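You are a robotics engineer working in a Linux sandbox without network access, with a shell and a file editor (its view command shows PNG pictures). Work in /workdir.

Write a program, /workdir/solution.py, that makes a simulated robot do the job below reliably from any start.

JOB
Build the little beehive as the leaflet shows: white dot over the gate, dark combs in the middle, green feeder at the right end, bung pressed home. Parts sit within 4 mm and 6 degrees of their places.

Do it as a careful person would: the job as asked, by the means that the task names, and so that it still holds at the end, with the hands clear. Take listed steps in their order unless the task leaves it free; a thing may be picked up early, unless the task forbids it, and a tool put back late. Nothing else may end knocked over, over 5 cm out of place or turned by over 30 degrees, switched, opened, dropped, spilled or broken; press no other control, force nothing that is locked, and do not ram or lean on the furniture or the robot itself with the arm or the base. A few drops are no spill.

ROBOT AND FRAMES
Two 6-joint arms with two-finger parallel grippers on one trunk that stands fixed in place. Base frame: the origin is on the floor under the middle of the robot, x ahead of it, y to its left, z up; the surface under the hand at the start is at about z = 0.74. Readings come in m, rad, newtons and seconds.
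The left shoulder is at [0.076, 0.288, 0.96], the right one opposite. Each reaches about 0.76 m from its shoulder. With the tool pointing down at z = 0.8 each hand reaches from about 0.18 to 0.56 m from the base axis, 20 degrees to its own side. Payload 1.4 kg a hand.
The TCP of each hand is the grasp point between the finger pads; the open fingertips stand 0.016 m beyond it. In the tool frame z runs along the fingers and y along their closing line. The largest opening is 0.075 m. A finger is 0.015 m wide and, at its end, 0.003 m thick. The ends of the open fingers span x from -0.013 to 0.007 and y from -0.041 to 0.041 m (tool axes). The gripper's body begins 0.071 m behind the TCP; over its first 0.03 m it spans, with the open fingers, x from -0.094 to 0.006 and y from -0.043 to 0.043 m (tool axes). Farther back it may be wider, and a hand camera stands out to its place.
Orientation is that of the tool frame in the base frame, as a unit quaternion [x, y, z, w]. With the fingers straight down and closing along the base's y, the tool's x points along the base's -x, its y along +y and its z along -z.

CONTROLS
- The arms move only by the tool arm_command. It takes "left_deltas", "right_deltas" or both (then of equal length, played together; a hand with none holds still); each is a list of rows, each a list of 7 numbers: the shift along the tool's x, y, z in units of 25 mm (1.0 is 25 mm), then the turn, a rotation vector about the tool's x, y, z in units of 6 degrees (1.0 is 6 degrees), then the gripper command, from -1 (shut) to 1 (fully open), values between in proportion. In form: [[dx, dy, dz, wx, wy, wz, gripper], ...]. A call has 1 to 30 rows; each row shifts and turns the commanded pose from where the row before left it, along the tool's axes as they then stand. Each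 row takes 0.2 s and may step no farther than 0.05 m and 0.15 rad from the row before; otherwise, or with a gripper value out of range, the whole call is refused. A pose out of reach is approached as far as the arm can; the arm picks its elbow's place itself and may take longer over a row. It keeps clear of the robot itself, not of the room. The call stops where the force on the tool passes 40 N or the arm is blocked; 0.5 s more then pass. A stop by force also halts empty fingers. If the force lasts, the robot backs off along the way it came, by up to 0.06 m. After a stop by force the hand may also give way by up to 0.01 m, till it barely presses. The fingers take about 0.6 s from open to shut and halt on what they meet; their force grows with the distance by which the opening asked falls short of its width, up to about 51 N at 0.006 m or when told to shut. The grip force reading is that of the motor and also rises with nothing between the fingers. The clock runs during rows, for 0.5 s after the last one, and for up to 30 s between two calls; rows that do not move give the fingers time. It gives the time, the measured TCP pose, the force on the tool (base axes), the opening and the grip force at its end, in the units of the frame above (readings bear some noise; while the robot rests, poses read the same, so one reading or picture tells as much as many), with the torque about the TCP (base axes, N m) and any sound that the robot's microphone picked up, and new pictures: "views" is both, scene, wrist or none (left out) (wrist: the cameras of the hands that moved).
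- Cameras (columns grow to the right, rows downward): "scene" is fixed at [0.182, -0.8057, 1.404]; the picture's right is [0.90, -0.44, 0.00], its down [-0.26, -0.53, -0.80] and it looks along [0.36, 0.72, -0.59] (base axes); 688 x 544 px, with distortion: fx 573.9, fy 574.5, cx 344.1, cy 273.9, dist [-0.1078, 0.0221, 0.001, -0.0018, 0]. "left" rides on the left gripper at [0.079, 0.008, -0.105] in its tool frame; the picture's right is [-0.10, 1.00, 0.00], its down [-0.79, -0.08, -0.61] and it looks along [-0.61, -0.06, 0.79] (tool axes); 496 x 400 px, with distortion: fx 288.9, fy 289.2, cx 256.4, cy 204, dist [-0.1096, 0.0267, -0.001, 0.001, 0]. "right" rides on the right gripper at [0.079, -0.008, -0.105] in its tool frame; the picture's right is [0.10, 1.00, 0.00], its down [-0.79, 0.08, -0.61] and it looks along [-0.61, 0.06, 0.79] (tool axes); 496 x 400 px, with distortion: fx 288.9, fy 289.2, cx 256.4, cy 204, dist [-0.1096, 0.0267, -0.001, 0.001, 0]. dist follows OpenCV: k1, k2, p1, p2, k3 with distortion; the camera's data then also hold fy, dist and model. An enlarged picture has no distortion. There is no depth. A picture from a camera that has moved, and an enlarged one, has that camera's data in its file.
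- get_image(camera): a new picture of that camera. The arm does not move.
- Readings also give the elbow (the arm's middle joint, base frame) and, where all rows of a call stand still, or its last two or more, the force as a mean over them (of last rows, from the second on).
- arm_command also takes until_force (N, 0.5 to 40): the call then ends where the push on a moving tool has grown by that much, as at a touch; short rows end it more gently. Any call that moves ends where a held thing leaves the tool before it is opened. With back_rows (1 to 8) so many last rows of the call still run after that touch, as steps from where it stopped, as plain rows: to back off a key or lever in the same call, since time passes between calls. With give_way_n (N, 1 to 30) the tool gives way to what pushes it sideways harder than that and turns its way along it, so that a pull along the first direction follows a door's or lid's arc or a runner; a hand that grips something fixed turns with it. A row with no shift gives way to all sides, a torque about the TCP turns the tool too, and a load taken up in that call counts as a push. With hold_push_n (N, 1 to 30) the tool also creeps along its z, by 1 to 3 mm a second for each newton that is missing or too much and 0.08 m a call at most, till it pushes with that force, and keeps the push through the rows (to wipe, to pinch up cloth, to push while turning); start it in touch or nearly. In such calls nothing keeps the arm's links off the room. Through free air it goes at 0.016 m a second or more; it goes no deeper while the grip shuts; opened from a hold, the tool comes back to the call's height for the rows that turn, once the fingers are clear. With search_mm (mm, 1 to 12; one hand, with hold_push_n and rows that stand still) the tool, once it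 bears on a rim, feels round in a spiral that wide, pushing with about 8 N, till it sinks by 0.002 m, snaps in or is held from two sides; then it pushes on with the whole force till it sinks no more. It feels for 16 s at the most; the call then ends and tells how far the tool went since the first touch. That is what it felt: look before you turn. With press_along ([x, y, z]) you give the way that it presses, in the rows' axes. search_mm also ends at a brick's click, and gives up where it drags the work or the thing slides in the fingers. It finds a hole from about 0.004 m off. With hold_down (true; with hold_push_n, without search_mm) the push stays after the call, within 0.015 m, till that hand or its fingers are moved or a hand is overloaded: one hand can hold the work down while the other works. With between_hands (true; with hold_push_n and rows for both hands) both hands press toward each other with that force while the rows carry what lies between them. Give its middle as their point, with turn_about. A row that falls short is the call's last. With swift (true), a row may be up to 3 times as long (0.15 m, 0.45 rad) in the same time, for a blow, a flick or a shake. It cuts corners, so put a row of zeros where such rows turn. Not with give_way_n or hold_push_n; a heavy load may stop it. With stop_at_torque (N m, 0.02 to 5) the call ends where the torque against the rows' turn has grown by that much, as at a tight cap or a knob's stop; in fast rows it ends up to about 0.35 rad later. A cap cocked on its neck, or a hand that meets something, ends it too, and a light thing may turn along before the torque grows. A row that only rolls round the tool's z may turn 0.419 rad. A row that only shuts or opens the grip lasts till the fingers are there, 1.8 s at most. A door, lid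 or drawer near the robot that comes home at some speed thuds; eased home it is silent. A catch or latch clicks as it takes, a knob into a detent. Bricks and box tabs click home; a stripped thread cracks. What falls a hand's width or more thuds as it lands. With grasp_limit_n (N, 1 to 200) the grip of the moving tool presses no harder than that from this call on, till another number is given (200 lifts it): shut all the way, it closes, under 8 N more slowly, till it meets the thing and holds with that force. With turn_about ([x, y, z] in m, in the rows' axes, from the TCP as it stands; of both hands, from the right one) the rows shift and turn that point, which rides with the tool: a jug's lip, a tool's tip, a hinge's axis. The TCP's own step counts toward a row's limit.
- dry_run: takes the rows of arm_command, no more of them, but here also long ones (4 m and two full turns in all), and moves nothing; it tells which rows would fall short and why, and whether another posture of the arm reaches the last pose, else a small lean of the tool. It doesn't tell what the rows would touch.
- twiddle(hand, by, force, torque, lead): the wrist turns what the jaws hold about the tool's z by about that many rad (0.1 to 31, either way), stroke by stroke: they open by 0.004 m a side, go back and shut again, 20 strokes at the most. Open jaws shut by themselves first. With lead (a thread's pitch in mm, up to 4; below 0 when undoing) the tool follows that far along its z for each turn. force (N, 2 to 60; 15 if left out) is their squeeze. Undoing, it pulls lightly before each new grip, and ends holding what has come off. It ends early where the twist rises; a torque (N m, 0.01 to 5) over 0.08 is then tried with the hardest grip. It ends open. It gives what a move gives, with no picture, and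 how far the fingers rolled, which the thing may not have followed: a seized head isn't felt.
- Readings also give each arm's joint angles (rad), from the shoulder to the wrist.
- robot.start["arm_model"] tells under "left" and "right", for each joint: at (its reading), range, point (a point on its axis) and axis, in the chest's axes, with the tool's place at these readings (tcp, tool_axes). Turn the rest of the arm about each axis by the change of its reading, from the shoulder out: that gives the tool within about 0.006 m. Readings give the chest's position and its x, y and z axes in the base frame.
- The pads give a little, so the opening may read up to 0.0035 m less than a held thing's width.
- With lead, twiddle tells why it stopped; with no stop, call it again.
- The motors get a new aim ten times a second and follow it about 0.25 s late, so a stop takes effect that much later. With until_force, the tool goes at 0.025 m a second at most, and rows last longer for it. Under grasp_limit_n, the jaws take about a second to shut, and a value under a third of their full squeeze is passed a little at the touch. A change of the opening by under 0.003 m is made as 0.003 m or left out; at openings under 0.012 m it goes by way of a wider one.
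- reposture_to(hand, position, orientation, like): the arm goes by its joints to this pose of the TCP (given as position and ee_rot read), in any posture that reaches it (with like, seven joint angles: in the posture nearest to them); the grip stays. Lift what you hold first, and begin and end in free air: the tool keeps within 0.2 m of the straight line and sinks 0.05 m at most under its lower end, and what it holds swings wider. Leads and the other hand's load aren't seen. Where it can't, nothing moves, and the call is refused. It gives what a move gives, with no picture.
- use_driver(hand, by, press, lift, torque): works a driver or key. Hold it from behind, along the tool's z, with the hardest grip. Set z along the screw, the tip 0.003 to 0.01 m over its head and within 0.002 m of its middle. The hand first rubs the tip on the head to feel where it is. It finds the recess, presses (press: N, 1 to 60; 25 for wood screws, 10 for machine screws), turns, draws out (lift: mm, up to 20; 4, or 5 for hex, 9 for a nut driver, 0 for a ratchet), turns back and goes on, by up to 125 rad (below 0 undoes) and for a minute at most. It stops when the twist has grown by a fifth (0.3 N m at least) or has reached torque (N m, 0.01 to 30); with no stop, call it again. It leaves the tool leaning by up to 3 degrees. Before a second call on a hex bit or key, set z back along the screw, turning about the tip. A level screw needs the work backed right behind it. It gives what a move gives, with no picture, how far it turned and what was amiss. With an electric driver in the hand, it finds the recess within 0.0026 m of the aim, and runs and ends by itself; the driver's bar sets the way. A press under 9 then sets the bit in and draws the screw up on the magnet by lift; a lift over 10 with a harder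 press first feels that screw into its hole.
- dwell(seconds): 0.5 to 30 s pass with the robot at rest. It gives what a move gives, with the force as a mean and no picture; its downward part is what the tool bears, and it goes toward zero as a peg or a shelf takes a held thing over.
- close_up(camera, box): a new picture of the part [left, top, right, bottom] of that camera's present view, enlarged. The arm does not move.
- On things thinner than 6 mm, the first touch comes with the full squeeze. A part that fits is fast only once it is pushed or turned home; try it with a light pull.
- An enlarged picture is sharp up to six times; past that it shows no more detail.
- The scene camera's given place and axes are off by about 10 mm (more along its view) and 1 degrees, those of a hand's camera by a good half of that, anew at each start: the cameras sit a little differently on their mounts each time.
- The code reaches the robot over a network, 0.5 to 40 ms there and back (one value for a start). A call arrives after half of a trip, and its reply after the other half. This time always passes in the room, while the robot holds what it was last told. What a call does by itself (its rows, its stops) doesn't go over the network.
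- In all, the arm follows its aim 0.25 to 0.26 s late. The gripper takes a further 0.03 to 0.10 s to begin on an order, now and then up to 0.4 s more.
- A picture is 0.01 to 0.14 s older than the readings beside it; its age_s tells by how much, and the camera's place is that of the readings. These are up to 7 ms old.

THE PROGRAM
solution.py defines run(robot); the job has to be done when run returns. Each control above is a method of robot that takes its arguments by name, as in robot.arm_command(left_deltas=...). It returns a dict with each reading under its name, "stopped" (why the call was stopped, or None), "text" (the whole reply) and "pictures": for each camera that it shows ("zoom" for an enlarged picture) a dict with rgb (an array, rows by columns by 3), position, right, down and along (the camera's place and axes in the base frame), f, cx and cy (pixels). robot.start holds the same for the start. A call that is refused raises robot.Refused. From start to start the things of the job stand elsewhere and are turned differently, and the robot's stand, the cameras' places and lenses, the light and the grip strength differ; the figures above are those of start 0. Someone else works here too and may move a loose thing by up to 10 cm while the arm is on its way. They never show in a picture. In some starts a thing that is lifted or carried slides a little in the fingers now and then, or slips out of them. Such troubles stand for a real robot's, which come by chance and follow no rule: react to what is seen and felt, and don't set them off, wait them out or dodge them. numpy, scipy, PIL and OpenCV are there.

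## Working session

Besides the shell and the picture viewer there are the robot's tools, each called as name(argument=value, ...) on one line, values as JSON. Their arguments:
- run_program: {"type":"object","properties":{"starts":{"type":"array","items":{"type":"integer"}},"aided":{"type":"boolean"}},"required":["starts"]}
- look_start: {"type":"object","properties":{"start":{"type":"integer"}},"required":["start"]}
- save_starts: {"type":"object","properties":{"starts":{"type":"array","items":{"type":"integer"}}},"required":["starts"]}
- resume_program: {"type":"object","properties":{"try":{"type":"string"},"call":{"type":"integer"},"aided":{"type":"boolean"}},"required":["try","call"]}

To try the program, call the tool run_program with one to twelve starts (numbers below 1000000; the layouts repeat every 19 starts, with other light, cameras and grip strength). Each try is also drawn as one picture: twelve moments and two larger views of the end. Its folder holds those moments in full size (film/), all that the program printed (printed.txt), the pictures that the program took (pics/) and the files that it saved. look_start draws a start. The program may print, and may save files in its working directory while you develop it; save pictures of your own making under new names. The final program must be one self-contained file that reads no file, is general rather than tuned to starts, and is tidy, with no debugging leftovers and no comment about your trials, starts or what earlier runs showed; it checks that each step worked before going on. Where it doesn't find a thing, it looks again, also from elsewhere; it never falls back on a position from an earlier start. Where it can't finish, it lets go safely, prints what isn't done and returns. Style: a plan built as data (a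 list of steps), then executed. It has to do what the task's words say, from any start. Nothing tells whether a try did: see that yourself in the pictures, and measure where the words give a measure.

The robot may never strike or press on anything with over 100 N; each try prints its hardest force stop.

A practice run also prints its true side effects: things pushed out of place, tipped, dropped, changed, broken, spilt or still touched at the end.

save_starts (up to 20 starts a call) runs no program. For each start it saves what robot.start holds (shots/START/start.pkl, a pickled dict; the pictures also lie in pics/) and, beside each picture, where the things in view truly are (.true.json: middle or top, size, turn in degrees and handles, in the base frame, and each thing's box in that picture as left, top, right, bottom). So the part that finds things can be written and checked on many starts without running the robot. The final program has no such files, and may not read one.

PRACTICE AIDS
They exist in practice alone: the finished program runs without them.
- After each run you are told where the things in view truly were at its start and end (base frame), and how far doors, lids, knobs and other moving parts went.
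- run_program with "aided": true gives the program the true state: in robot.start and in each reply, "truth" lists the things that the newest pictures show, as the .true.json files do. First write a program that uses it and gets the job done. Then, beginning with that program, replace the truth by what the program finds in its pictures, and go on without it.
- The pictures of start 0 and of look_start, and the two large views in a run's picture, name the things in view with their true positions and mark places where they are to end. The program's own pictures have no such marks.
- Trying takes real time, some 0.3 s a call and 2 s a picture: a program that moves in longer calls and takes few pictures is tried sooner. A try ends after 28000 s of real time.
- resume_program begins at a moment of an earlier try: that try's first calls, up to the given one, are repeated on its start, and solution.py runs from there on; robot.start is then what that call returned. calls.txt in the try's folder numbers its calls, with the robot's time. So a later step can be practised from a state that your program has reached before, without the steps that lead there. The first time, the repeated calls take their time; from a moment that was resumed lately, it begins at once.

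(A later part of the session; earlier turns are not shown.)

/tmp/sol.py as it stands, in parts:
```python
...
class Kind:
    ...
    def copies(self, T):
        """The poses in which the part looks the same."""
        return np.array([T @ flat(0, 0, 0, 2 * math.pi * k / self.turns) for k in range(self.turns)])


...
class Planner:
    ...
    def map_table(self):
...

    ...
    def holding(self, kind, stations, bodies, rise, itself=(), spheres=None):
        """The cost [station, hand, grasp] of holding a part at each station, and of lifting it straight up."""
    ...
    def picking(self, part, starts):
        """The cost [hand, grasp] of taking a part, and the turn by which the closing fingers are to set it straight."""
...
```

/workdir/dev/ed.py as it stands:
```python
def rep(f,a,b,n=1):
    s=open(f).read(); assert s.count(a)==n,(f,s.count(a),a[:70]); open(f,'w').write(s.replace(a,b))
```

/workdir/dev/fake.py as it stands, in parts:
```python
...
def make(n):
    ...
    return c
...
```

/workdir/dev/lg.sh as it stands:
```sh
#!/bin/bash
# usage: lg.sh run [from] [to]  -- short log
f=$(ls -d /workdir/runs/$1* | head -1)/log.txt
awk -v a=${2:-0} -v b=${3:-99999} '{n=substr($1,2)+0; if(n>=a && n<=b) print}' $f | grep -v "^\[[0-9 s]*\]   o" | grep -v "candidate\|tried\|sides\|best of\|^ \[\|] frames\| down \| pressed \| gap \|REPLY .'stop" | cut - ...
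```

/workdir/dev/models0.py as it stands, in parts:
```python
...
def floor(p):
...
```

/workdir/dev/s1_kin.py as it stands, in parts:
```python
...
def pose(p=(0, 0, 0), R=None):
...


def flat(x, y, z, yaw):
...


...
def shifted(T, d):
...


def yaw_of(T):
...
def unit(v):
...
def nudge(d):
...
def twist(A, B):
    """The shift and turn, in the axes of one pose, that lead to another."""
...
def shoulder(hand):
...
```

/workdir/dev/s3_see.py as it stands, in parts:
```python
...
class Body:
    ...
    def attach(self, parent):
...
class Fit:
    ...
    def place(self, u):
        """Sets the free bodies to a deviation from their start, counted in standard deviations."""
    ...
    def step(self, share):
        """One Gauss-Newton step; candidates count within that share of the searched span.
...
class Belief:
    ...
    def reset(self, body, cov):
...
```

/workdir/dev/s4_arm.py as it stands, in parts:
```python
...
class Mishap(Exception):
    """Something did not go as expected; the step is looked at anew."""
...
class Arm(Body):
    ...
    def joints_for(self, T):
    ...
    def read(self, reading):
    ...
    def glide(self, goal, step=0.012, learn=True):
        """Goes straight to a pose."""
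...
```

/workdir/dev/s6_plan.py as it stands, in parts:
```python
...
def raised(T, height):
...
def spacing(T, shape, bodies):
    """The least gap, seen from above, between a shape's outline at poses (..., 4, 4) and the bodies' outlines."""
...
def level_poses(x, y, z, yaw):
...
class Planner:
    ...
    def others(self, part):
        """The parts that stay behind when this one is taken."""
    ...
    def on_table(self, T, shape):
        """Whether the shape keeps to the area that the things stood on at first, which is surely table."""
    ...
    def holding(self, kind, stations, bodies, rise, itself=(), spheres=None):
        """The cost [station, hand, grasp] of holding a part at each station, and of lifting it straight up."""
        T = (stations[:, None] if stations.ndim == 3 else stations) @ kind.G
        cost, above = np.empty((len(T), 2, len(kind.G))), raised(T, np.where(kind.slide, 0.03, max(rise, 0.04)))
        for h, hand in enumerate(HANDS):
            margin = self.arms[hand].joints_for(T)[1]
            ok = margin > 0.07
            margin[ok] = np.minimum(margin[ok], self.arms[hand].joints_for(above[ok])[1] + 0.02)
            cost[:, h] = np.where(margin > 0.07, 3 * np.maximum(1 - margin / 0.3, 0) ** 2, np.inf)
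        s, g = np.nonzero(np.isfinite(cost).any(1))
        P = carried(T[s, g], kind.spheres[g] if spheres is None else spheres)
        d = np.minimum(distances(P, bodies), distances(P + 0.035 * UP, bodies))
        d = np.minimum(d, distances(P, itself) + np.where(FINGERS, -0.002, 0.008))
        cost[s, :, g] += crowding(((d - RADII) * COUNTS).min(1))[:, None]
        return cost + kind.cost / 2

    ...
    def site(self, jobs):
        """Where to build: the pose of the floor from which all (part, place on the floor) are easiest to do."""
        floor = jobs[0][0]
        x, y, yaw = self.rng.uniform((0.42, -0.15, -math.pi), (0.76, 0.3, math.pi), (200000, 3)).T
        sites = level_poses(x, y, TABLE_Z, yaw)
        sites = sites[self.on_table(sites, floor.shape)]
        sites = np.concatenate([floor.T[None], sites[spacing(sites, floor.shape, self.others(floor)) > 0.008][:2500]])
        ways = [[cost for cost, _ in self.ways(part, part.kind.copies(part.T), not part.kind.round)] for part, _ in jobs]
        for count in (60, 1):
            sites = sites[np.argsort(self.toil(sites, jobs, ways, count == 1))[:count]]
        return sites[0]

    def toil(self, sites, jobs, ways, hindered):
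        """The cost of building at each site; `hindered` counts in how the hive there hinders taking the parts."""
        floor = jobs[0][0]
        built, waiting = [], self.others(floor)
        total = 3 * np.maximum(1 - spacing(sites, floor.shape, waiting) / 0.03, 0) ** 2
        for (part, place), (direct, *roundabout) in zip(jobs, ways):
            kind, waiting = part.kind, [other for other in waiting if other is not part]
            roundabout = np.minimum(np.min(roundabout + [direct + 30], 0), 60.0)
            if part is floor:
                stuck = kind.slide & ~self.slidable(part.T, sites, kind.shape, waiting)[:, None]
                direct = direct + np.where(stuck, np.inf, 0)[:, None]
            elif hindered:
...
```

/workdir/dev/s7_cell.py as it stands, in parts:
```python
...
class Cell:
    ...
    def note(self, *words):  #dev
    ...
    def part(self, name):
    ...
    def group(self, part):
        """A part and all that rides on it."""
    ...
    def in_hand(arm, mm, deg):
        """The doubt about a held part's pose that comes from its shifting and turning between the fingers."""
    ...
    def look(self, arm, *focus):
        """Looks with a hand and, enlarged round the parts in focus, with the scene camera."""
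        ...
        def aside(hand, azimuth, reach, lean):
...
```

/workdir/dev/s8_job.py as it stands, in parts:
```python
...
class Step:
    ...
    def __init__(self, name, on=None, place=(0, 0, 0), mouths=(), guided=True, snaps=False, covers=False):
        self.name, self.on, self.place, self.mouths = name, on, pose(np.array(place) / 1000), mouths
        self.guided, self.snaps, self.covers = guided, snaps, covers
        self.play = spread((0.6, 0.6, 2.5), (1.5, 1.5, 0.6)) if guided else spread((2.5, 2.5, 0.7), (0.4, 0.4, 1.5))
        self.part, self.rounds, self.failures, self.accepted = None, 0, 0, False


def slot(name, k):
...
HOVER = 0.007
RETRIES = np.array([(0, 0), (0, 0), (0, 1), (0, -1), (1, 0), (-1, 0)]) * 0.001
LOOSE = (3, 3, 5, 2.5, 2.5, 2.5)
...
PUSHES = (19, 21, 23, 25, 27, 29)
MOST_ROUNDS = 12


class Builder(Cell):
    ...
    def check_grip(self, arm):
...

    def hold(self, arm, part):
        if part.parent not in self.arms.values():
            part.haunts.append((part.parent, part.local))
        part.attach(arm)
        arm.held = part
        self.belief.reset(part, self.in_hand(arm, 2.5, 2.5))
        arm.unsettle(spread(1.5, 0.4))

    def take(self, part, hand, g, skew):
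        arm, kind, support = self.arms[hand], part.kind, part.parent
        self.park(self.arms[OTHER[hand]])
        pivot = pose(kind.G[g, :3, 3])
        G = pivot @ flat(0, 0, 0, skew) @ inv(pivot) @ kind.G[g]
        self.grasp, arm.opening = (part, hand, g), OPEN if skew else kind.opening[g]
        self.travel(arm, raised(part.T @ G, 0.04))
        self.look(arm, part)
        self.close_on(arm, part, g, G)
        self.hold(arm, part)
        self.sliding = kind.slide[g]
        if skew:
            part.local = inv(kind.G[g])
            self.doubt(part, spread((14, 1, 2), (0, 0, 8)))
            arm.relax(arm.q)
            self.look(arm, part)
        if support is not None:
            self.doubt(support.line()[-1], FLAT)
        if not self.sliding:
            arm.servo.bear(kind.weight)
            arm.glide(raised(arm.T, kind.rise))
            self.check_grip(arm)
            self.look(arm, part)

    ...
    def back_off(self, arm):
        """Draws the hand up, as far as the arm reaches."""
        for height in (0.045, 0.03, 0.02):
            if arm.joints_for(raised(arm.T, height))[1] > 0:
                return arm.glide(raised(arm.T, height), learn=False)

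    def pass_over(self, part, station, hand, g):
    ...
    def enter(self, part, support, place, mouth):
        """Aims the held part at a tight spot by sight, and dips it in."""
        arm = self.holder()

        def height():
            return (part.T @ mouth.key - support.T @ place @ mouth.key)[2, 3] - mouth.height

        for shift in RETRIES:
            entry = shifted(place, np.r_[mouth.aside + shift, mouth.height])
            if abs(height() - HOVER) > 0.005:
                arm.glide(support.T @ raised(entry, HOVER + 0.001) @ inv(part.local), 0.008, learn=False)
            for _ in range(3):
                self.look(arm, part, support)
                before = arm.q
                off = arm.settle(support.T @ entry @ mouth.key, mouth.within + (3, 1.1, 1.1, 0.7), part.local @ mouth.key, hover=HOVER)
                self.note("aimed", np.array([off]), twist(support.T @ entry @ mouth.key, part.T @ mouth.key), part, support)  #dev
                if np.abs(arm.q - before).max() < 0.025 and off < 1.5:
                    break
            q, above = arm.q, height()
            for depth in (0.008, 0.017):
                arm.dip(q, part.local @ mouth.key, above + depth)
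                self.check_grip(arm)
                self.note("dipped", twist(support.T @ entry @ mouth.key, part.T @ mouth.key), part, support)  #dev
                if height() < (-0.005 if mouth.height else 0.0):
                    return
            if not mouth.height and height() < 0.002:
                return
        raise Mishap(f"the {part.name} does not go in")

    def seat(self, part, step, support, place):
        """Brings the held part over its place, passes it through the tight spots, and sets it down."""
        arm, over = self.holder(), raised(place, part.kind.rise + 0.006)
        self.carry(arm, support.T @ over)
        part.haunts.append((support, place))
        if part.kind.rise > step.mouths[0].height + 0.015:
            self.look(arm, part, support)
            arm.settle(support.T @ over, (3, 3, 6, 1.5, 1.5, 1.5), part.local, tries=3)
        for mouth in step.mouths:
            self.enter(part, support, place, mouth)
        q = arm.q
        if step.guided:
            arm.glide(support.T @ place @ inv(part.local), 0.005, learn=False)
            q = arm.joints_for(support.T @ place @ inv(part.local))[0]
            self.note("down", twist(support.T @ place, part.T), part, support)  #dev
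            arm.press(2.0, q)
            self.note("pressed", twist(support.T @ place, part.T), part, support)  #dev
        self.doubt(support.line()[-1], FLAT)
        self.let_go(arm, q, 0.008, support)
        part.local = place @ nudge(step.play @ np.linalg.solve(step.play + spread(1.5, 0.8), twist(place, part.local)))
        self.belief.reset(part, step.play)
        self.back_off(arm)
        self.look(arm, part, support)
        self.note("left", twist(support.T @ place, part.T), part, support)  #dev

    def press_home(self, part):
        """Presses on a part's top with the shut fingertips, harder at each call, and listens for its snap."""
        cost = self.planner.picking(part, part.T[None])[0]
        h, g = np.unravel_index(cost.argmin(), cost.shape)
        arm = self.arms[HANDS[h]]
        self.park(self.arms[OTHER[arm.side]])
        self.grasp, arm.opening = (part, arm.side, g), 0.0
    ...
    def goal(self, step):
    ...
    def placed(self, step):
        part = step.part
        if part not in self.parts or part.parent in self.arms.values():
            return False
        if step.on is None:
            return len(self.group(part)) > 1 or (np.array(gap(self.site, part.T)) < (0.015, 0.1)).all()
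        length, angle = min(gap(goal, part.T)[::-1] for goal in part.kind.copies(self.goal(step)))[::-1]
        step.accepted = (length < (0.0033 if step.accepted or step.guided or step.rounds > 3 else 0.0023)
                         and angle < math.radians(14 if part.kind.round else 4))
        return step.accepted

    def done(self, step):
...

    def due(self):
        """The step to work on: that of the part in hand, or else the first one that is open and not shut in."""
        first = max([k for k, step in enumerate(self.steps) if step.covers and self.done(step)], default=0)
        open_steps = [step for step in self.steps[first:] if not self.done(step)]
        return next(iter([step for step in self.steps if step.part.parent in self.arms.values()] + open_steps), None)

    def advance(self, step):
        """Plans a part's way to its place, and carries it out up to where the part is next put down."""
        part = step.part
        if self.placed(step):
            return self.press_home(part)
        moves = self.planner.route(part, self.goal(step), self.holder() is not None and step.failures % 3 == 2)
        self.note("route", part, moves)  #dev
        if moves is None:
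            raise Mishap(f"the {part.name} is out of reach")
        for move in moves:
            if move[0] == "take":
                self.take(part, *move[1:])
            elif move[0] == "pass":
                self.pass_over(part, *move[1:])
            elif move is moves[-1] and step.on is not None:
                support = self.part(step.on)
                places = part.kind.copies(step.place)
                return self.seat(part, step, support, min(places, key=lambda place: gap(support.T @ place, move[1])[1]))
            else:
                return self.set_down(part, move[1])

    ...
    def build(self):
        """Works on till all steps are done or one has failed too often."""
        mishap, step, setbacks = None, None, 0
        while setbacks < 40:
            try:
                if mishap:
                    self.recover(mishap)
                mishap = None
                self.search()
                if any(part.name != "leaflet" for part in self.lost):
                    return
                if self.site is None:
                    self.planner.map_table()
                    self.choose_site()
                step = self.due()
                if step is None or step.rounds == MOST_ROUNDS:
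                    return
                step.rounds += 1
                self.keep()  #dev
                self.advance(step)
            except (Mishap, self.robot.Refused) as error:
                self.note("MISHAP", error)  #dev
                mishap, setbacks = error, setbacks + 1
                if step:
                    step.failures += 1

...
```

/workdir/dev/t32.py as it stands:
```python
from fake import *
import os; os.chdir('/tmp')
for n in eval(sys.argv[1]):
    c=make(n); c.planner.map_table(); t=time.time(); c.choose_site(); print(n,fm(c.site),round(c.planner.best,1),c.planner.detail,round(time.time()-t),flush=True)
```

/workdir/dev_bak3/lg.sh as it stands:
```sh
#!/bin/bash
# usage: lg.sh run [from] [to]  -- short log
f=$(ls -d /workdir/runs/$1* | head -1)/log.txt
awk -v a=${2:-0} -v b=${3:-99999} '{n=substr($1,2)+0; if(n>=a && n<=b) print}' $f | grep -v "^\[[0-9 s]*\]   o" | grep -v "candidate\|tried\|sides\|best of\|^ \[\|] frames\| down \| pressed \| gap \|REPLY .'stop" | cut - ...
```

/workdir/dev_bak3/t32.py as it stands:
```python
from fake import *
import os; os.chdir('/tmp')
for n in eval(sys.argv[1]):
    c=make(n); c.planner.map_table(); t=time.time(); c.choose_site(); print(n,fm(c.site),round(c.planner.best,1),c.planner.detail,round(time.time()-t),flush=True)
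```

```bash
cd /workdir/dev; ./lg.sh 020_start44 435 573; ./lg.sh 020_start55 277 392
```

```text
[435 779s 892] ROUTE roof (606,-271,739,101) r45[32  0]~15=(350,-60,920,-100)l70[-32   0]>(626,12,856,-79) 18.2
[445 815s 921] at grasp [-0.   1.5 -1.2  0.4 -0.4 -0. ]
[463 853s 970] at grasp [ 1.3  0.9 -0.2 -0.2 -0.4  0.1]
[483 895s 1016] aimed [0.7] [-0.1  1.2  6.  -0.2  0.4  0.1] | err [-3.7  1.4 -3. ] t0
[484 899s 1019] dipped [ 0.2 -0.5 -5.  -1.   0.8  0.1] | err [-2.9  1.3 -5.1] t1
[489 904s 1026] aimed [0.6] [ 1.   1.1  8.6  0.5  0.2 -0.2] | err [-2.5  1.6 -5.4] t0
[490 905s 1028] dipped [ 1.4 -0.7 -4.5 -0.3  0.5 -0.5] | err [-0.9  0.4 -6.5] t1
[495 910s 1034] left [ 2.8 -0.4 -0.7  0.1 -0.1 -0.2] | err [-0.1  0.2 -0.7] t0
[495 910s 1034] ROUTE roof (625,11,855,-80) l70[-32   0]>(625,13,856,-79) 3.9
[500 916s 1039] at grasp [ 0.3 -0.4  0.1  0.  -0.  -0.2]
[513 933s 1064] aimed [1.] [ 1.  -0.3  6.5 -0.1  0.5 -0.3] | err [-3.   1.8 -4.5] t0
[514 934s 1066] dipped [ 0.6 -1.4 -6.2 -1.2  1.  -0.4] | err [-3.1  1.5 -6.3] t1
[521 943s 1077] aimed [0.8] [ 0.8  1.1  5.9  0.2  0.6 -0.1] | err [-1.5  1.5 -6.1] t0
[522 945s 1079] dipped [-0.  -0.4 -5.3 -0.6  0.9 -0.1] | err [-1.9  1.7 -7.3] t1
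[527 950s 1086] left [ 2.9 -1.3 -0.6  0.  -0.1 -0.1] | err [ 0.2  0.2 -0.6] t0
[527 950s 1086] ROUTE roof (624,11,855,-80) l70[-32   0]>(625,14,855,-79) 3.7
[531 955s 1090] at grasp [-0.3  0.1 -1.6 -0.1 -0.4 -0.1]
[546 974s 1116] aimed [0.8] [-0.   0.5  4.5 -0.1  0.2 -0.1] | err [-1.4  1.7 -3.5] t0
[547 976s 1118] dipped [ -0.3  -2.1 -12.2  -1.7   0.8  -0.1] | err [-1.2  0.3 -5.2] t1
[555 986s 1129] aimed [0.9] [ 0.7  1.7  8.7 -0.2  0.6 -0.5] | err [-1.6  2.2 -2.3] t0
[556 988s 1131] dipped [ 0.2  0.9 -1.1 -0.9  0.9 -0.5] | err [-1.9  2.  -4.1] t1
[561 993s 1137] left [ 2.7 -1.3 -0.1 -0.1 -0.1 -0.5] | err [ 0.8 -1.  -0.1] t0
[565 998s 1143] over 0.4292784103722769 [-0.7  0.8 -5.9 -0.2  0.1  0.2]
[566 1000s 1145] touch [-1.6  0.8 -2.  -0.2  0.1  0.3] | err [ 0.6 -0.9 -0.3] t0
[567 1004s 1150] push [-4.5  3.3 -2.3  0.6  0.7  0.9] | err [ 0.6 -0.9 -0.3] t0
[573 1021s 1164] END []
[573 1021s 1164] robot calls took 1012
[277 528s 531] left [ 0.2  0.7 -0.2 -0.5 -0.1 -0.5] | err [ 0.2 -0.7  0.6] t0
[277 528s 531] ROUTE foundation (465,-375,749,93) r54[0 0]>(606,43,770,108) 1.3
[282 541s 542] at grasp [ 1.7  0.3  1.5 -0.1 -0.3  0.3]
[295 564s 572] aimed [0.7] [ 1.8 -0.2  6.1 -0.3 -0.2  0.1] | err [-1.3 -0.7  0.1] t1
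[296 565s 574] dipped [ 1.9  1.9 -0.7  0.3 -0.   0.1] | err [-2.2 -1.2 -1.7] t0
[297 566s 576] dipped [  0.9   5.1 -15.2   1.6   0.3   0.1] | err [-1.9 -0.9 -1.3] t1
[307 580s 594] aimed [0.9] [ 0.6 -0.2  5.  -1.4 -0.5  0.2] | err [-2.3 -1.1  1.5] t2
[317 593s 611] aimed [6.3] [-0.1  2.7  3.5 -1.  -0.1  0.1] | err [-1.1 -0.2 -0. ] t2
[327 605s 628] aimed [1.3] [ 0.3 -0.3  7.4 -1.4 -0.7  0.3] | err [ 1.3 -0.  -0.1] t2
[328 607s 630] dipped [ 0.3  1.5 -0.4 -0.8 -0.4  0.4] | err [ 1.1 -0.  -2. ] t2
[329 608s 632] dipped [ 0.4  1.3 -0.9 -0.8 -0.5  0.4] | err [ 1.   0.1 -2.4] t2
[340 622s 651] aimed [0.6] [ 1.3 -1.3  8.2 -1.3 -0.3 -0. ] | err [-0.8  0.2  1.7] t2
[342 622s 653] aimed [0.5] [ 0.6 -1.2  6.8 -1.1 -0.3 -0.1] | err [-0.   0.   0.2] t2
[343 624s 656] dipped [ 0.6  0.8 -5.1 -0.1 -0.1 -0.1] | err [-0.2 -0.4 -1.7] t1
[350 632s 667] left [-0.1  0.6 -0.3 -0.1 -0.1 -0.2] | err [-0.4  0.   0.6] t0
[350 632s 667] ROUTE foundation (464,-333,749,93) r54[0 0]>(617,11,769,108) 1.3
[355 646s 678] at grasp [ 0.8 -0.9 -0.6  0.1 -0.  -0.1]
[371 672s 709] aimed [0.8] [ 1.2 -1.1  9.3 -1.5 -0.1  0.2] | err [-2.6 -0.6 -0.9] t2
[375 676s 714] aimed [0.8] [-0.8  0.1  6.5 -1.3 -0.  -0.3] | err [-1.   0.6  0.4] t2
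[376 678s 715] dipped [-1.4  3.6 -5.8 -0.1  0.3 -0.2] | err [-1.4 -0.6 -0.9] t0
[382 685s 724] aimed [0.8] [-0.1 -1.1  9.3 -0.8  0.2 -0.2] | err [-2.  -0.7  0.7] t1
[385 687s 728] aimed [0.4] [ 0.8 -0.8  6.8 -0.5 -0.4  0. ] | err [-0.8  0.1  0.1] t1
[386 689s 729] dipped [ 0.7  0.7 -5.1  0.4 -0.2  0.1] | err [ 0.1 -0.1 -1.7] t1
```

```bash
cd /workdir/dev; export OMP_NUM_THREADS=1 OPENBLAS_NUM_THREADS=1; cat > t42.py <<'E'
from fake import *
import os; os.chdir('/tmp')
c=make(16); c.planner.map_table(); b=c.part('bung'); k=b.kind; P=c.planner
site=flat(.652,.010,.74,math.radians(-116)); place=site@pose((0,.0173,.0177+.110+.0105))
direct=P.picking(b,k.copies(b.T))[0]
lean=np.round(np.degrees(np.arccos(-k.G[:,2,2])))
pl=P.holding(k,place[None],P.room,k.rise)[0]
for L in np.unique(lean): print(L,direct[:,lean==L].min(1),pl[:,lean==L].min(1))
cr=c.part('crown board'); k=cr.kind; lean=np.round(np.degrees(np.arccos(-k.G[:,2,2])))
direct=P.picking(cr,k.copies(cr.T))[0]; pl=P.holding(k,(site@pose((0,.0173,.0177+.110)))[None],P.room,k.rise)[0]
for L in np.unique(lean): print('crown',L,direct[:,lean==L].min(1),pl[:,lean==L].min(1))
E
python3 t42.py; cd ../runs; for d in 01[5-9]* 020*; do awk '/ROUTE/{p=$5} / left | touch | push /{print "  ",p,$0}' $d/log.txt | grep -i "bung" | cut -c1-130; done
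```

```text
12.0 [1.2 inf] [inf inf]
25.0 [0.1 0.1] [inf inf]
35.0 [0.3 0.3] [inf inf]
45.0 [0.4 0.4] [inf inf]
54.0 [0.8 0.8] [inf inf]
62.0 [inf inf] [0.8 0.8]
70.0 [inf inf] [1.1 1.1]
crown 12.0 [ 0. inf] [inf inf]
crown 25.0 [0.1 inf] [inf inf]
crown 35.0 [0.3 inf] [inf inf]
crown 45.0 [0.4 inf] [inf inf]
crown 54.0 [1.9 inf] [2.2 3.3]
crown 62.0 [inf inf] [0.8 1.1]
crown 70.0 [inf inf] [1.1 1.1]
   bung [412 749s 911] left [-0.2 -0.1  0.2  0.7 -0.  -0.1] | err [-0.3  0.7 -0.3] t0
   bung [422 766s 926] push 6 [-2.5  2.1 -1.4  0.2 -0.2  0.4] | err [-0.1  0.8 -0.2] t0
   bung [423 767s 928] push 12 [-1.6  2.2  0.6  0.5 -0.6  0.3] | err [-0.1  0.8 -0.2] t2
   bung [424 769s 930] push 16 [ 0.2  3.3  2.8  0.8 -1.1  0.3] | err [-0.1 -0.2  0.8] t1
   bung [501 802s 970] left [-0.3 -0.   0.3 -0.6  0.3  0.1] | err [ 0.1 -0.3 -0.2] t0
   bung [507 810s 978] push 6 [ 0.   0.8  1.9 -0.1 -0.   0.1] | err [ 0.  -0.3 -0.3] t0
   bung [524 854s 1014] push 6 [ 8.1 -6.9  3.3  0.1 -0.3 -1.2] | err [-0.8  0.2 -0.3] t1
   bung [537 891s 1042] push 6 [ 0.7  1.   1.3  0.3 -0.2  0.1] | err [ 0.5  0.7 -0.3] t0
   bung [538 893s 1045] push 12 [ 2.9  0.8  4.4 -0.  -0.8  0.2] | err [ 0.5  0.7 -0.3] t1
   bung [555 938s 1085] push 6 [  1.1 -10.3   5.1  -1.    1.7  -1.2] | err [ 0.6  0.6 -0.3] t4
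   bung [568 975s 1115] push 6 [ 1.2  0.7  1.7 -0.1  0.   0.4] | err [ 0.5  0.6 -0.3] t0
   bung [580 994s 1133] push 6 [ 1.6  0.1  2.  -0.1 -0.1  0.4] | err [ 0.6  0.7 -0.3] t0
   bung [597 1039s 1170] push 6 [-3.  -0.5  4.4 -0.5  0.5  0.3] | err [ 0.1 -0.2 -0.3] t0
   bung [606 1055s 1187] push 6 [-1.8 -1.6  5.8 -0.2  0.4 -0.2] | err [-0.7  0.4 -0.3] t0
   bung [621 1098s 1221] push 6 [-1.   0.9  2.   0.6  0.2 -0. ] | err [-0.6  0.4 -0.2] t0
   bung [425 765s 869] left [ 0.2  0.1  0.1 -0.3 -0.3 -0.1] | err [-0.  -0.2 -0.4] t0
   bung [430 772s 878] touch [ 0.3  2.8 -3.9 -0.5 -0.7  0.2] | err [-0.1 -0.1 -0.3] t0
   bung [431 776s 886] push [-0.8  2.2 -2.9 -0.6 -0.9  0.1] | err [-0.1 -0.1  0.7] t0
   bung [524 921s 1013] left [-0.2  0.   0.2  0.  -0.   0.1] | err [ 0.2 -0.  -0.3] t0
   bung [532 933s 1022] touch [ 0.8 -1.3  0.7  0.9  0.2  0.5] | err [ 0.1  0.  -0.2] t0
   bung [533 938s 1028] push [ 0.3 -1.9  1.7  0.9  0.2  0.5] | err [0.1 0.  0.8] t0
```

```bash
cd /workdir/dev; export OMP_NUM_THREADS=1 OPENBLAS_NUM_THREADS=1; cp -r /workdir/dev /workdir/dev_bak4 2>/dev/null; python3 - <<'E'
from ed import rep
rep('s6_plan.py','''            ok = margin > 0.07
            margin[ok] = np.minimum(margin[ok], self.arms[hand].joints_for(above[ok])[1] + 0.02)
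            cost[:, h] = np.where(margin > 0.07, 3 * np.maximum(1 - margin / 0.3, 0) ** 2, np.inf)
''','''            ok = margin > 0.02
            margin[ok] = np.minimum(margin[ok], self.arms[hand].joints_for(above[ok])[1] + 0.02)
            cost[:, h] = np.where(margin > 0.02, 3 * np.maximum(1 - margin / 0.3, 0) ** 2 + 200 * np.maximum(0.07 - margin, 0), np.inf)
''')
E
(python3 t32.py "[16,3,0,5]" > /tmp/a.txt &  python3 t32.py "[17,8,4,6]" > /tmp/b.txt; wait); cat /tmp/a.txt /tmp/b.txt
```

```text
16 (652,10,740,-116) 94.0 [ 2.1 12.6 22.2  2.7 10.2  2.1 10.2  3.1  2.1  4.1  9.1 13.6] 21
3 (651,8,740,133) 51.7 [12.6  4.4  5.1  2.4  2.4  2.3  1.9  1.5  1.4  2.9  1.5 13.2] 26
0 (569,-18,740,-101) 24.0 [1.1 0.3 3.6 1.7 1.3 2.5 2.9 1.  0.9 1.  0.9 6.8] 28
5 (581,4,740,-97) 23.5 [1.6 0.8 3.9 1.8 1.5 1.3 3.6 1.3 1.  0.9 1.2 4.6] 31
17 (624,-19,740,-42) 54.1 [14.8  1.   1.8  1.7  1.8  1.3  1.4  2.1  2.3  4.4  1.4 20.1] 24
8 (615,-20,740,-43) 39.9 [ 6.   0.9  2.4  1.4  1.7  1.3  1.3  2.8  5.   2.8  1.4 12.9] 19
4 (574,45,740,129) 37.8 [ 3.1  0.9  6.6  1.1  1.1  1.5  1.3  1.   1.   0.6  0.9 18.7] 28
6 (609,16,740,-77) 37.1 [ 1.8  0.7  2.   1.7  1.7  1.7  2.6  1.4  1.4  1.8  1.4 18.8] 18
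```

```bash
cd /workdir/dev; export OMP_NUM_THREADS=1 OPENBLAS_NUM_THREADS=1; python3 - <<'E'
from ed import rep
rep('s6_plan.py','''        x, y, yaw = self.rng.uniform((0.42, -0.15, -math.pi), (0.76, 0.3, math.pi), (200000, 3)).T
        sites = level_poses(x, y, TABLE_Z, yaw)
        sites = sites[self.on_table(sites, floor.shape)]
        sites = np.concatenate([floor.T[None], sites[spacing(sites, floor.shape, self.others(floor)) > 0.008][:2500]])
        ways = [[cost for cost, _ in self.ways(part, part.kind.copies(part.T), not part.kind.round)] for part, _ in jobs]
        for count in (60, 1):
            sites = sites[np.argsort(self.toil(sites, jobs, ways, count == 1))[:count]]
        return sites[0]
''','''        ways = [[cost for cost, _ in self.ways(part, part.kind.copies(part.T), not part.kind.round)] for part, _ in jobs]

        def free(spots, most):
            T = level_poses(*spots.T[:2], TABLE_Z, spots[:, 2])
            T = T[self.on_table(T, floor.shape)]
            return T[spacing(T, floor.shape, self.others(floor)) > 0.008][:most]

        def best(sites, count, hindered=True):
            return sites[np.argsort(self.toil(sites, jobs, ways, hindered))[:count]]

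        sites = free(self.rng.uniform((0.42, -0.15, -math.pi), (0.76, 0.3, math.pi), (200000, 3)), 2000)
        sites = best(best(np.concatenate([floor.T[None], sites]), 60, False), 5)
        spots = np.array([(*site[:2, 3], yaw_of(site)) for site in sites] * 400)
        near = free(spots + self.rng.normal(size=spots.shape) * (0.01, 0.01, 0.08), 400)
        return best(np.concatenate([sites, best(np.concatenate([sites, near]), 40, False)]), 1)[0]
''')
E
(python3 t32.py "[16,3,0,5]" > /tmp/a.txt &  python3 t32.py "[17,8,4,6]" > /tmp/b.txt; wait); cat /tmp/a.txt /tmp/b.txt
```

```text
16 (649,13,740,-117) 89.4 [ 2.  11.8 21.9  2.7 10.2  2.1 10.2  3.6  2.1  3.6  6.4 12.9] 21
3 (633,-5,740,134) 50.9 [12.8  3.4  5.2  3.3  2.1  2.5  2.   1.3  1.3  2.6  1.4 13.2] 25
0 (559,-38,740,-102) 22.3 [1.9 0.6 2.9 1.3 1.1 2.5 1.9 0.9 0.7 1.1 0.9 6.6] 30
5 (575,3,740,-98) 22.0 [1.8 0.7 3.8 1.8 1.4 1.3 3.4 1.3 0.9 0.9 1.  3.8] 34
17 (604,-44,740,-67) 53.4 [17.6  0.9  1.8  1.3  1.3  1.3  1.3  1.3  1.5  3.2  1.4 20.5] 22
8 (632,-20,740,-33) 44.3 [ 4.   1.3  2.4  1.8  2.5  1.3  1.6  4.7  7.2  2.9  1.6 13. ] 20
4 (577,43,740,125) 37.4 [ 2.6  1.   6.6  1.1  1.1  1.3  1.2  1.1  1.2  0.6  0.9 18.7] 29
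6 (610,34,740,-75) 36.8 [ 1.7  0.5  2.   1.9  1.8  1.7  3.   1.7  1.4  1.3  1.4 18.4] 23
```

```bash
cd /workdir/dev; export OMP_NUM_THREADS=1 OPENBLAS_NUM_THREADS=1; python3 - <<'E'
from ed import rep
rep('s6_plan.py','''(200000, 3)), 2000)
        sites = best(best(np.concatenate([floor.T[None], sites]), 60, False), 5)
        spots = np.array([(*site[:2, 3], yaw_of(site)) for site in sites] * 400)
        near = free(spots + self.rng.normal(size=spots.shape) * (0.01, 0.01, 0.08), 400)
        return best(np.concatenate([sites, best(np.concatenate([sites, near]), 40, False)]), 1)[0]
''','''(200000, 3)), 2500)
        sites = best(best(np.concatenate([floor.T[None], sites]), 80, False), 5)
        for _ in range(3):
            spots = np.array([(*site[:2, 3], yaw_of(site)) for site in sites] * 100)
            sites = best(np.concatenate([sites, free(spots + self.rng.normal(size=spots.shape) * (0.008, 0.008, 0.07), 40)]), 5)
        return sites[0]
''')
# holding a part
rep('s8_job.py','''    def hold(self, arm, part):
        if part.parent not in self.arms.values():
            part.haunts.append((part.parent, part.local))
        part.attach(arm)
        arm.held = part
        self.belief.reset(part, self.in_hand(arm, 2.5, 2.5))
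''','''    def hold(self, arm, part, g):
        """Counts a part as held, and as centred between the fingers."""
        if part.parent not in self.arms.values():
            part.haunts.append((part.parent, part.local))
        part.attach(arm)
        part.local = shifted(part.local, (0, -(part.local @ part.kind.G[g])[1, 3], 0))
        arm.held = part
        self.belief.reset(part, self.in_hand(arm, (2.5, 0.8, 2.5), 2.5))
''')
rep('s8_job.py','self.hold(arm, part)','self.hold(arm, part, g)',2)
rep('s8_job.py','''        for height in (0.045, 0.03, 0.02):
            if arm.joints_for(raised(arm.T, height))[1] > 0:
                return arm.glide(raised(arm.T, height), learn=False)
''','''        inward = unit((shoulder(arm.side) - arm.T[:3, 3]) * (1, 1, 0))
        for way in [height * UP for height in (0.045, 0.03)] + [0.03 * UP + back * inward for back in (0.004, 0.008, 0.015)]:
            if arm.joints_for(shifted(arm.T, way))[1] > -0.02:
                return arm.glide(shifted(arm.T, way), learn=False)
''')
rep('s8_job.py','"""Draws the hand up, as far as the arm reaches."""','"""Draws the hand up and, at the end of the arm\'s reach, a little inward."""')
rep('s8_job.py','RETRIES = np.array([(0, 0), (0, 0), (0, 1), (0, -1), (1, 0), (-1, 0)]) * 0.001','RETRIES = np.array([(0, 0), (0, 0), (0, 1), (0, -1), (1, 0), (-1, 0)]) * 0.0015')
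rep('s8_job.py','''        for shift in RETRIES:
            entry = shifted(place, np.r_[mouth.aside + shift, mouth.height])
''','''        def aside():
            return (inv(support.T) @ part.T @ mouth.key - place @ mouth.key)[:2, 3]

        drift = np.zeros(2)
        for shift in RETRIES:
            entry = shifted(place, np.r_[mouth.aside + shift - drift, mouth.height])
''')
rep('s8_job.py','''                    break
            q, above = arm.q, height()
            for depth in (0.008, 0.017):
                arm.dip(q, part.local @ mouth.key, above + depth)
                self.check_grip(arm)
''','''                    break
            if off > 3:
                raise Mishap(f"the {part.name} cannot be brought over its place")
            q, above, aimed = arm.q, height(), aside()
            for depth in (0.008, 0.017):
                arm.dip(q, part.local @ mouth.key, above + depth)
                self.check_grip(arm)
                if depth < 0.01:
                    drift = np.clip(0.6 * (aside() - aimed), -0.0012, 0.0012)
''')
E
sed -n '/def enter/,/does not go in/p' s8_job.py; cd ../runs; for d in 020*; do ../dev/lg.sh $d | grep "aimed\|dipped\|ROUTE" | awk '/ROUTE/{p=$5} /aimed/{a=$0; f=1} /dipped/{if(f){print p, a; print p, $0}; f=0}' | sed 's/| err.*//' | python3 -c "
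import sys,re,numpy as np
L=sys.stdin.read().strip().split('\n')
for a,b in zip(L[::2],L[1::2]):
    va=np.array(re.findall(r'\[([^]]*)\]',a)[-1].split(),float); vb=np.array(re.findall(r'\[([^]]*)\]',b)[-1].split(),float)
    print(a.split()[0][:5],a.split()[1],va[:2],vb[:3],end=' | ')
print()
"; done | cut -c1-2500
```

```text
    def enter(self, part, support, place, mouth):
        """Aims the held part at a tight spot by sight, and dips it in."""
        arm = self.holder()

        def height():
            return (part.T @ mouth.key - support.T @ place @ mouth.key)[2, 3] - mouth.height

        def aside():
            return (inv(support.T) @ part.T @ mouth.key - place @ mouth.key)[:2, 3]

        drift = np.zeros(2)
        for shift in RETRIES:
            entry = shifted(place, np.r_[mouth.aside + shift - drift, mouth.height])
            if abs(height() - HOVER) > 0.005:
                arm.glide(support.T @ raised(entry, HOVER + 0.001) @ inv(part.local), 0.008, learn=False)
            for _ in range(3):
                self.look(arm, part, support)
                before = arm.q
                off = arm.settle(support.T @ entry @ mouth.key, mouth.within + (3, 1.1, 1.1, 0.7), part.local @ mouth.key, hover=HOVER)
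                self.note("aimed", np.array([off]), twist(support.T @ entry @ mouth.key, part.T @ mouth.key), part, support)  #dev
                if np.abs(arm.q - before).max() < 0.025 and off < 1.5:
                    break
            if off > 3:
                raise Mishap(f"the {part.name} cannot be brought over its place")
            q, above, aimed = arm.q, height(), aside()
            for depth in (0.008, 0.017):
                arm.dip(q, part.local @ mouth.key, above + depth)
                self.check_grip(arm)
                if depth < 0.01:
                    drift = np.clip(0.6 * (aside() - aimed), -0.0012, 0.0012)
                self.note("dipped", twist(support.T @ entry @ mouth.key, part.T @ mouth.key), part, support)  #dev
                if height() < (-0.005 if mouth.height else 0.0):
                    return
            if not mouth.height and height() < 0.002:
                return
        raise Mishap(f"the {part.name} does not go in")
gate [71 [-1.9 -1.8] [ 0.3  0.9 -6.7] | box [101 [-0.2  2. ] [-2.1 -0.9 -8.9] | comb [132 [-0.9 -1.6] [-2.5 -0.1 -2.4] | comb [140 [-0.9 -0.9] [-0.9  0.8 -3.6] | comb [145 [ 0.7 -0.6] [-0.4  1.3 -9.4] | comb [174 [ 1.1 -1.1] [ 0.6  2.  -5.3] | comb [181 [ 0.7 -0.8] [ 0.6  0.2 -1.7] | comb [186 [ 0.6 -0.4] [ 0.4  0.6 -2.6] | found [213 [ 0.4 -2. ] [ -1.5   0.  -11.6] | found [223 [ 1.1 -1.2] [-0.1  0.7 -6.3] | found [248 [-0.3 -1.3] [-1.5  1.  -7.8] | found [256 [ 0.6 -1.2] [-0.3  0.1 -4.4] | found [284 [ 0.3 -2.6] [ 0.3  1.1 -7.4] | found [289 [-1.2 -1. ] [-0.9  1.  -6.9] | feede [315 [ 1.  -0.7] [ -0.7   2.6 -13.2] | feede [321 [ 0.3 -0.5] [-0.9  0.2 -6. ] | crown [360 [-1.3 -1.5] [-1.  -2.5 -1.7] | crown [387 [-0.8 -0.8] [ 0.5 -0.7 -2.2] | bung [417 [0.9 0.4] [-1.2 -1.2 -9.1] | roof [483 [-0.1  1.2] [ 0.2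 -0.5 -5. ] | roof [489 [1.  1.1] [ 1.4 -0.7 -4.5] | roof [513 [ 1.  -0.3] [ 0.6 -1.4 -6.2] | roof [521 [0.8 1.1] [-0.  -0.4 -5.3] | roof [546 [-0.   0.5] [ -0.3  -2.1 -12.2] | roof [555 [0.7 1.7] [ 0.2  0.9 -1.1] | 
gate [111 [1.1 3.2] [-0.2  0.9 -2.2] | box [141 [2.4 1.4] [-2.4 -1.7 -9.6] | comb [184 [-1.1 -2. ] [-0.1 -0.8 -5.6] | comb [216 [ 4.8 12.2] [ 4.5 -1.7 43. ] | 
gate [86 [ 1.6 -2.1] [-0.8  0.6 -2.3] | gate [92 [ 0.9 -1.3] [-0.9  1.1 -3.8] | gate [98 [ 1.2 -1.4] [-1.4  1.6 -4.1] | gate [104 [ 1.5 -1.9] [-0.4  0.6 -3.4] | gate [113 [ 1.9 -1.4] [ 0.5  1.8 -3.9] | gate [120 [ 1.  -1.5] [-1.4  1.5 -3.9] | gate [130 [ 2.2 -3.2] [-0.7  0.3 -2.1] | gate [136 [ 2.1 -3.6] [-1.   0.4 -3.8] | gate [141 [ 2.1 -2.1] [-0.5  2.2 -4.1] | gate [148 [ 2.8 -3.6] [ 0.1  0.4 -3.2] | box [183 [0.5 1.3] [-1.1 -2.5 -8.3] | comb [223 [ 0.1 -0.2] [-1.4  4.8 -6. ] | comb [255 [0.3 0.2] [-0.2  1.6 -0.5] | comb [276 [ 0.7 -0.7] [-0.8  1.3 -4. ] | comb [312 [2.  0.5] [ 0.2  4.1 -7. ] | comb [321 [ 0.1 -0.8] [ 0.   1.6 -3.7] | found [368 [2.9 0.3] [ 1.2  3.1 -4.7] | found [388 [ 0.1 -0.4] [-0.6  1.1 -2.5] | found [426 [ 1.4 -1.2] [ 0.7  1.3 -4.3] | found [459 [1.5 0.3] [1.6 2.  0.1] | found [472 [ 0.8 -0.5] [ 0.2  1.7 -6.4] | found [521 [2.1 0.5] [ 0.8  3.1 -7.1] | found [533 [ 1.7 -0.9] [ 1.4  1.5 -8.9] | found [568 [1.8 0.7] [ 1.4  3.1 -8.1] | found [578 [ 1.5 -0.3] [ 0.8  1.8 -5.6] | found [610 [ 1.1 -0.1] [-0.7  2.4 -9.4] | found [616 [ 1.8 -1.7] [ 0.2  1.1 -6.6] | feede [643 [-0.3 -0.9] [-2.2  3.1 -7.7] | feede [649 [ 1.4 -1.6] [ 0.1  0.4 -3.8] | crown [686 [-0.8 -0.7] [-2.  -1.6  5.3] | crown [705 [-1.  -1.4] [-0.8 -2.4  3.2] | 
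gate [105 [-1.6 -1.6] [ 1.8 -0.5 -7.8] | box [161 [0.5 1.6] [-1.5 -0.3 -4.7] | comb [203 [ 0.2 -0.2] [ 0.3  2.6 -4.8] | comb [210 [ 1.3 -0.7] [ 1.9  1.7 -6.6] | comb [255 [ 0.4 -1.9] [-0.1  1.1 -0.1] | comb [268 [-0.8 -0.6] [-1.2  1.  -2.8] | found [295 [ 1.8 -0.2] [ 1.9  1.9 -0.7] | found [327 [ 0.3 -0.3] [ 0.3  1.5 -0.4] | found [342 [ 0.6 -1.2] [ 0.6  0.8 -5.1] | found [375 [-0.8  0.1] [-1.4  3.6 -5.8] | found [385 [ 0.8 -0.8] [ 0.7  0.7 -5.1] | found [411 [ 1.1 -0.5] [ 2.2  2.1 -7.9] | found [418 [ 0.9 -0.8] [ 1.9  1.3 -4.7] | feede [446 [-0.2 -1.2] [  0.2   3.  -10.2] | feede [455 [ 0.8 -1.3] [ 0.  -0.2 -3.5] | crown [485 [-0.3 -1.1] [ 0.3 -0.5 -2. ] | bung [515 [-0.4  1.2] [ 0.2  0.6 -4.4] | roof [595 [-0.7 -0.4] [  1.    1.3 -12.9] | roof [607 [-0.7 -0.9] [ 0.2 -1.5 -1.7] | 
```

```bash
cd /workdir/dev; export OMP_NUM_THREADS=1 OPENBLAS_NUM_THREADS=1; python3 - <<'E'
from ed import rep
rep('s8_job.py','''        def aside():
            return (inv(support.T) @ part.T @ mouth.key - place @ mouth.key)[:2, 3]

        drift = np.zeros(2)
        for shift in RETRIES:
            entry = shifted(place, np.r_[mouth.aside + shift - drift, mouth.height])
''','''        for shift in RETRIES:
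            entry = shifted(place, np.r_[mouth.aside + shift, mouth.height])
''')
rep('s8_job.py','q, above, aimed = arm.q, height(), aside()','q, above = arm.q, height()')
rep('s8_job.py','''                if depth < 0.01:
                    drift = np.clip(0.6 * (aside() - aimed), -0.0012, 0.0012)
''','')
# steps
rep('s8_job.py','''        self.part, self.rounds, self.failures, self.accepted = None, 0, 0, False
''','''        self.part, self.rounds, self.failures, self.accepted = None, 0, 0, False
        self.tries, self.aim_off = 0, np.zeros(3)  # how often it was set down; what that showed the aim to be off by
''')
rep('s8_job.py','''        for mouth in step.mouths:
            self.enter(part, support, place, mouth)
        q = arm.q
''','''        for mouth in step.mouths:
            self.enter(part, support, shifted(place, -step.aim_off), mouth)
        q = arm.q
''')
rep('s8_job.py','''        self.belief.reset(part, step.play)
        self.back_off(arm)
        self.look(arm, part, support)
        self.note("left", twist(support.T @ place, part.T), part, support)  #dev
''','''        self.belief.reset(part, step.play)
        step.tries, step.accepted = step.tries + 1, False
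        self.back_off(arm)
        self.look(arm, part, support)
        self.note("left", twist(support.T @ place, part.T), part, support)  #dev
        if not step.guided:
            step.aim_off = np.clip(step.aim_off + 0.6 * (part.local - place)[:3, 3] * (1, 1, 0), -0.002, 0.002)
        elif self.placed(step) and not step.snaps:
            part.local = place @ nudge(np.clip(twist(place, part.local), -SEATED, SEATED))
            self.belief.reset(part, np.diag((SEATED / 2 + 0.0002) ** 2))
''')
rep('s8_job.py','''MOST_ROUNDS = 12
''','''SEATED = np.array([0.0012, 0.0012, 0.0002, 0.002, 0.002, 0.012])  # the play of a guided part that has gone home
MOST_ROUNDS = 12
''')
rep('s8_job.py','''        length, angle = min(gap(goal, part.T)[::-1] for goal in part.kind.copies(self.goal(step)))[::-1]
        step.accepted = (length < (0.0033 if step.accepted or step.guided or step.rounds > 3 else 0.0023)
                         and angle < math.radians(14 if part.kind.round else 4))
        return step.accepted
''','''        off = min((twist(goal, part.T) for goal in part.kind.copies(self.goal(step))), key=lambda off: abs(off[5]))
        aside = 0.006 if step.guided else 0.0036 if step.accepted else min(0.0016 + 0.0004 * step.tries, 0.0034)
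        step.accepted = (np.hypot(*off[:2]) < aside and -0.006 < off[2] < 0.0033 and np.hypot(*off[3:5]) < math.radians(3)
                         and (part.kind.round or abs(off[5]) < math.radians(4)))
        return step.accepted
''')
rep('s8_job.py','''    def due(self):
        """The step to work on: that of the part in hand, or else the first one that is open and not shut in."""
        first = max([k for k, step in enumerate(self.steps) if step.covers and self.done(step)], default=0)
        open_steps = [step for step in self.steps[first:] if not self.done(step)]
''','''    def beyond_help(self, step):
        """Whether a part that sits on its support is best left as it is."""
        part = step.part
        loaded = any(other.name == "comb" for other in self.group(part)[1:])
        return step.on is not None and part.parent is self.part(step.on) and (loaded or step.rounds >= MOST_ROUNDS)

    def due(self):
        """The step to work on: that of the part in hand, or else the first one that is open and not shut in."""
        over = [self.done(step) or self.beyond_help(step) for step in self.steps]
        first = max([k for k, step in enumerate(self.steps) if step.covers and over[k]], default=0)
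        open_steps = [step for k, step in enumerate(self.steps) if k >= first and not over[k]]
''')
rep('s8_job.py','''        if self.placed(step):
            return self.press_home(part)
''','''        if step.snaps and self.placed(step):
            return self.press_home(part)
''')
rep('s8_job.py','step.rounds == MOST_ROUNDS:','step.rounds >= MOST_ROUNDS:')
E
grep -n "def route" -A 18 s6_plan.py; grep -n "def finish" -A 22 s8_job.py
```

```text
280:    def route(self, part, goal, afresh=False):
281-        """The cheapest list of moves that brings a part to its goal, or None; `afresh` asks for another grasp."""
282-        kind, others = part.kind, self.others(part)
283-        goals = kind.copies(goal)
284-        placing = self.holding(kind, goals, others + self.room, kind.rise, spheres=hand_spheres(kind.width.max())[0])
285-        placing += np.where(kind.slide & (goal[2, 3] > TABLE_Z + 0.005), np.inf, 0)
286-        stuck = np.where(kind.slide & ~self.slidable(part.T, goals, kind.shape, others)[:, None], np.inf, 0)[:, None]
287-        for far in (False, True):
288-            rounds = self.ways(part, part.T[None], far)
289-            total = np.array([cost + placing + (stuck if k == 0 else 0) for k, (cost, _) in enumerate(rounds)])
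290-            total[0] += 30 * afresh
291-            if total.min() < (np.inf if far else REGRASP):
292-                k, s, h, g = np.unravel_index(total.argmin(), total.shape)
293-                self.last = total.min()  #dev
294-                return rounds[k][1](h, g) + [("put", goals[s])]
295-        return None
296-
297-    def site(self, jobs):
298-        """Where to build: the pose of the floor from which all (part, place on the floor) are easiest to do."""
382:    def finish(self):
383-        """Puts down what is still held, draws the hands back, and tells what is not done."""
384-        for _ in range(4):
385-            try:
386-                arm = self.holder()
387-                if arm:
388-                    self.set_down(arm.held, self.planner.refuge(arm))
389-                for arm in self.arms.values():
390-                    self.park(arm)
391-                break
392-            except (Mishap, self.robot.Refused) as error:
393-                with contextlib.suppress(Mishap, self.robot.Refused):
394-                    self.recover(error)
395-        for part in self.lost:
396-            print(f"Not found: the {part.name}")
397-        undone = [step.name for step in self.steps if not self.done(step)]
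398-        print("Not done: " + ", ".join(undone) if undone else "The beehive is built.")
399-
400-
401-def run(robot):
402-    builder = Builder(robot, leaflet_steps())
403-    builder.survey()
404-    builder.build()
```

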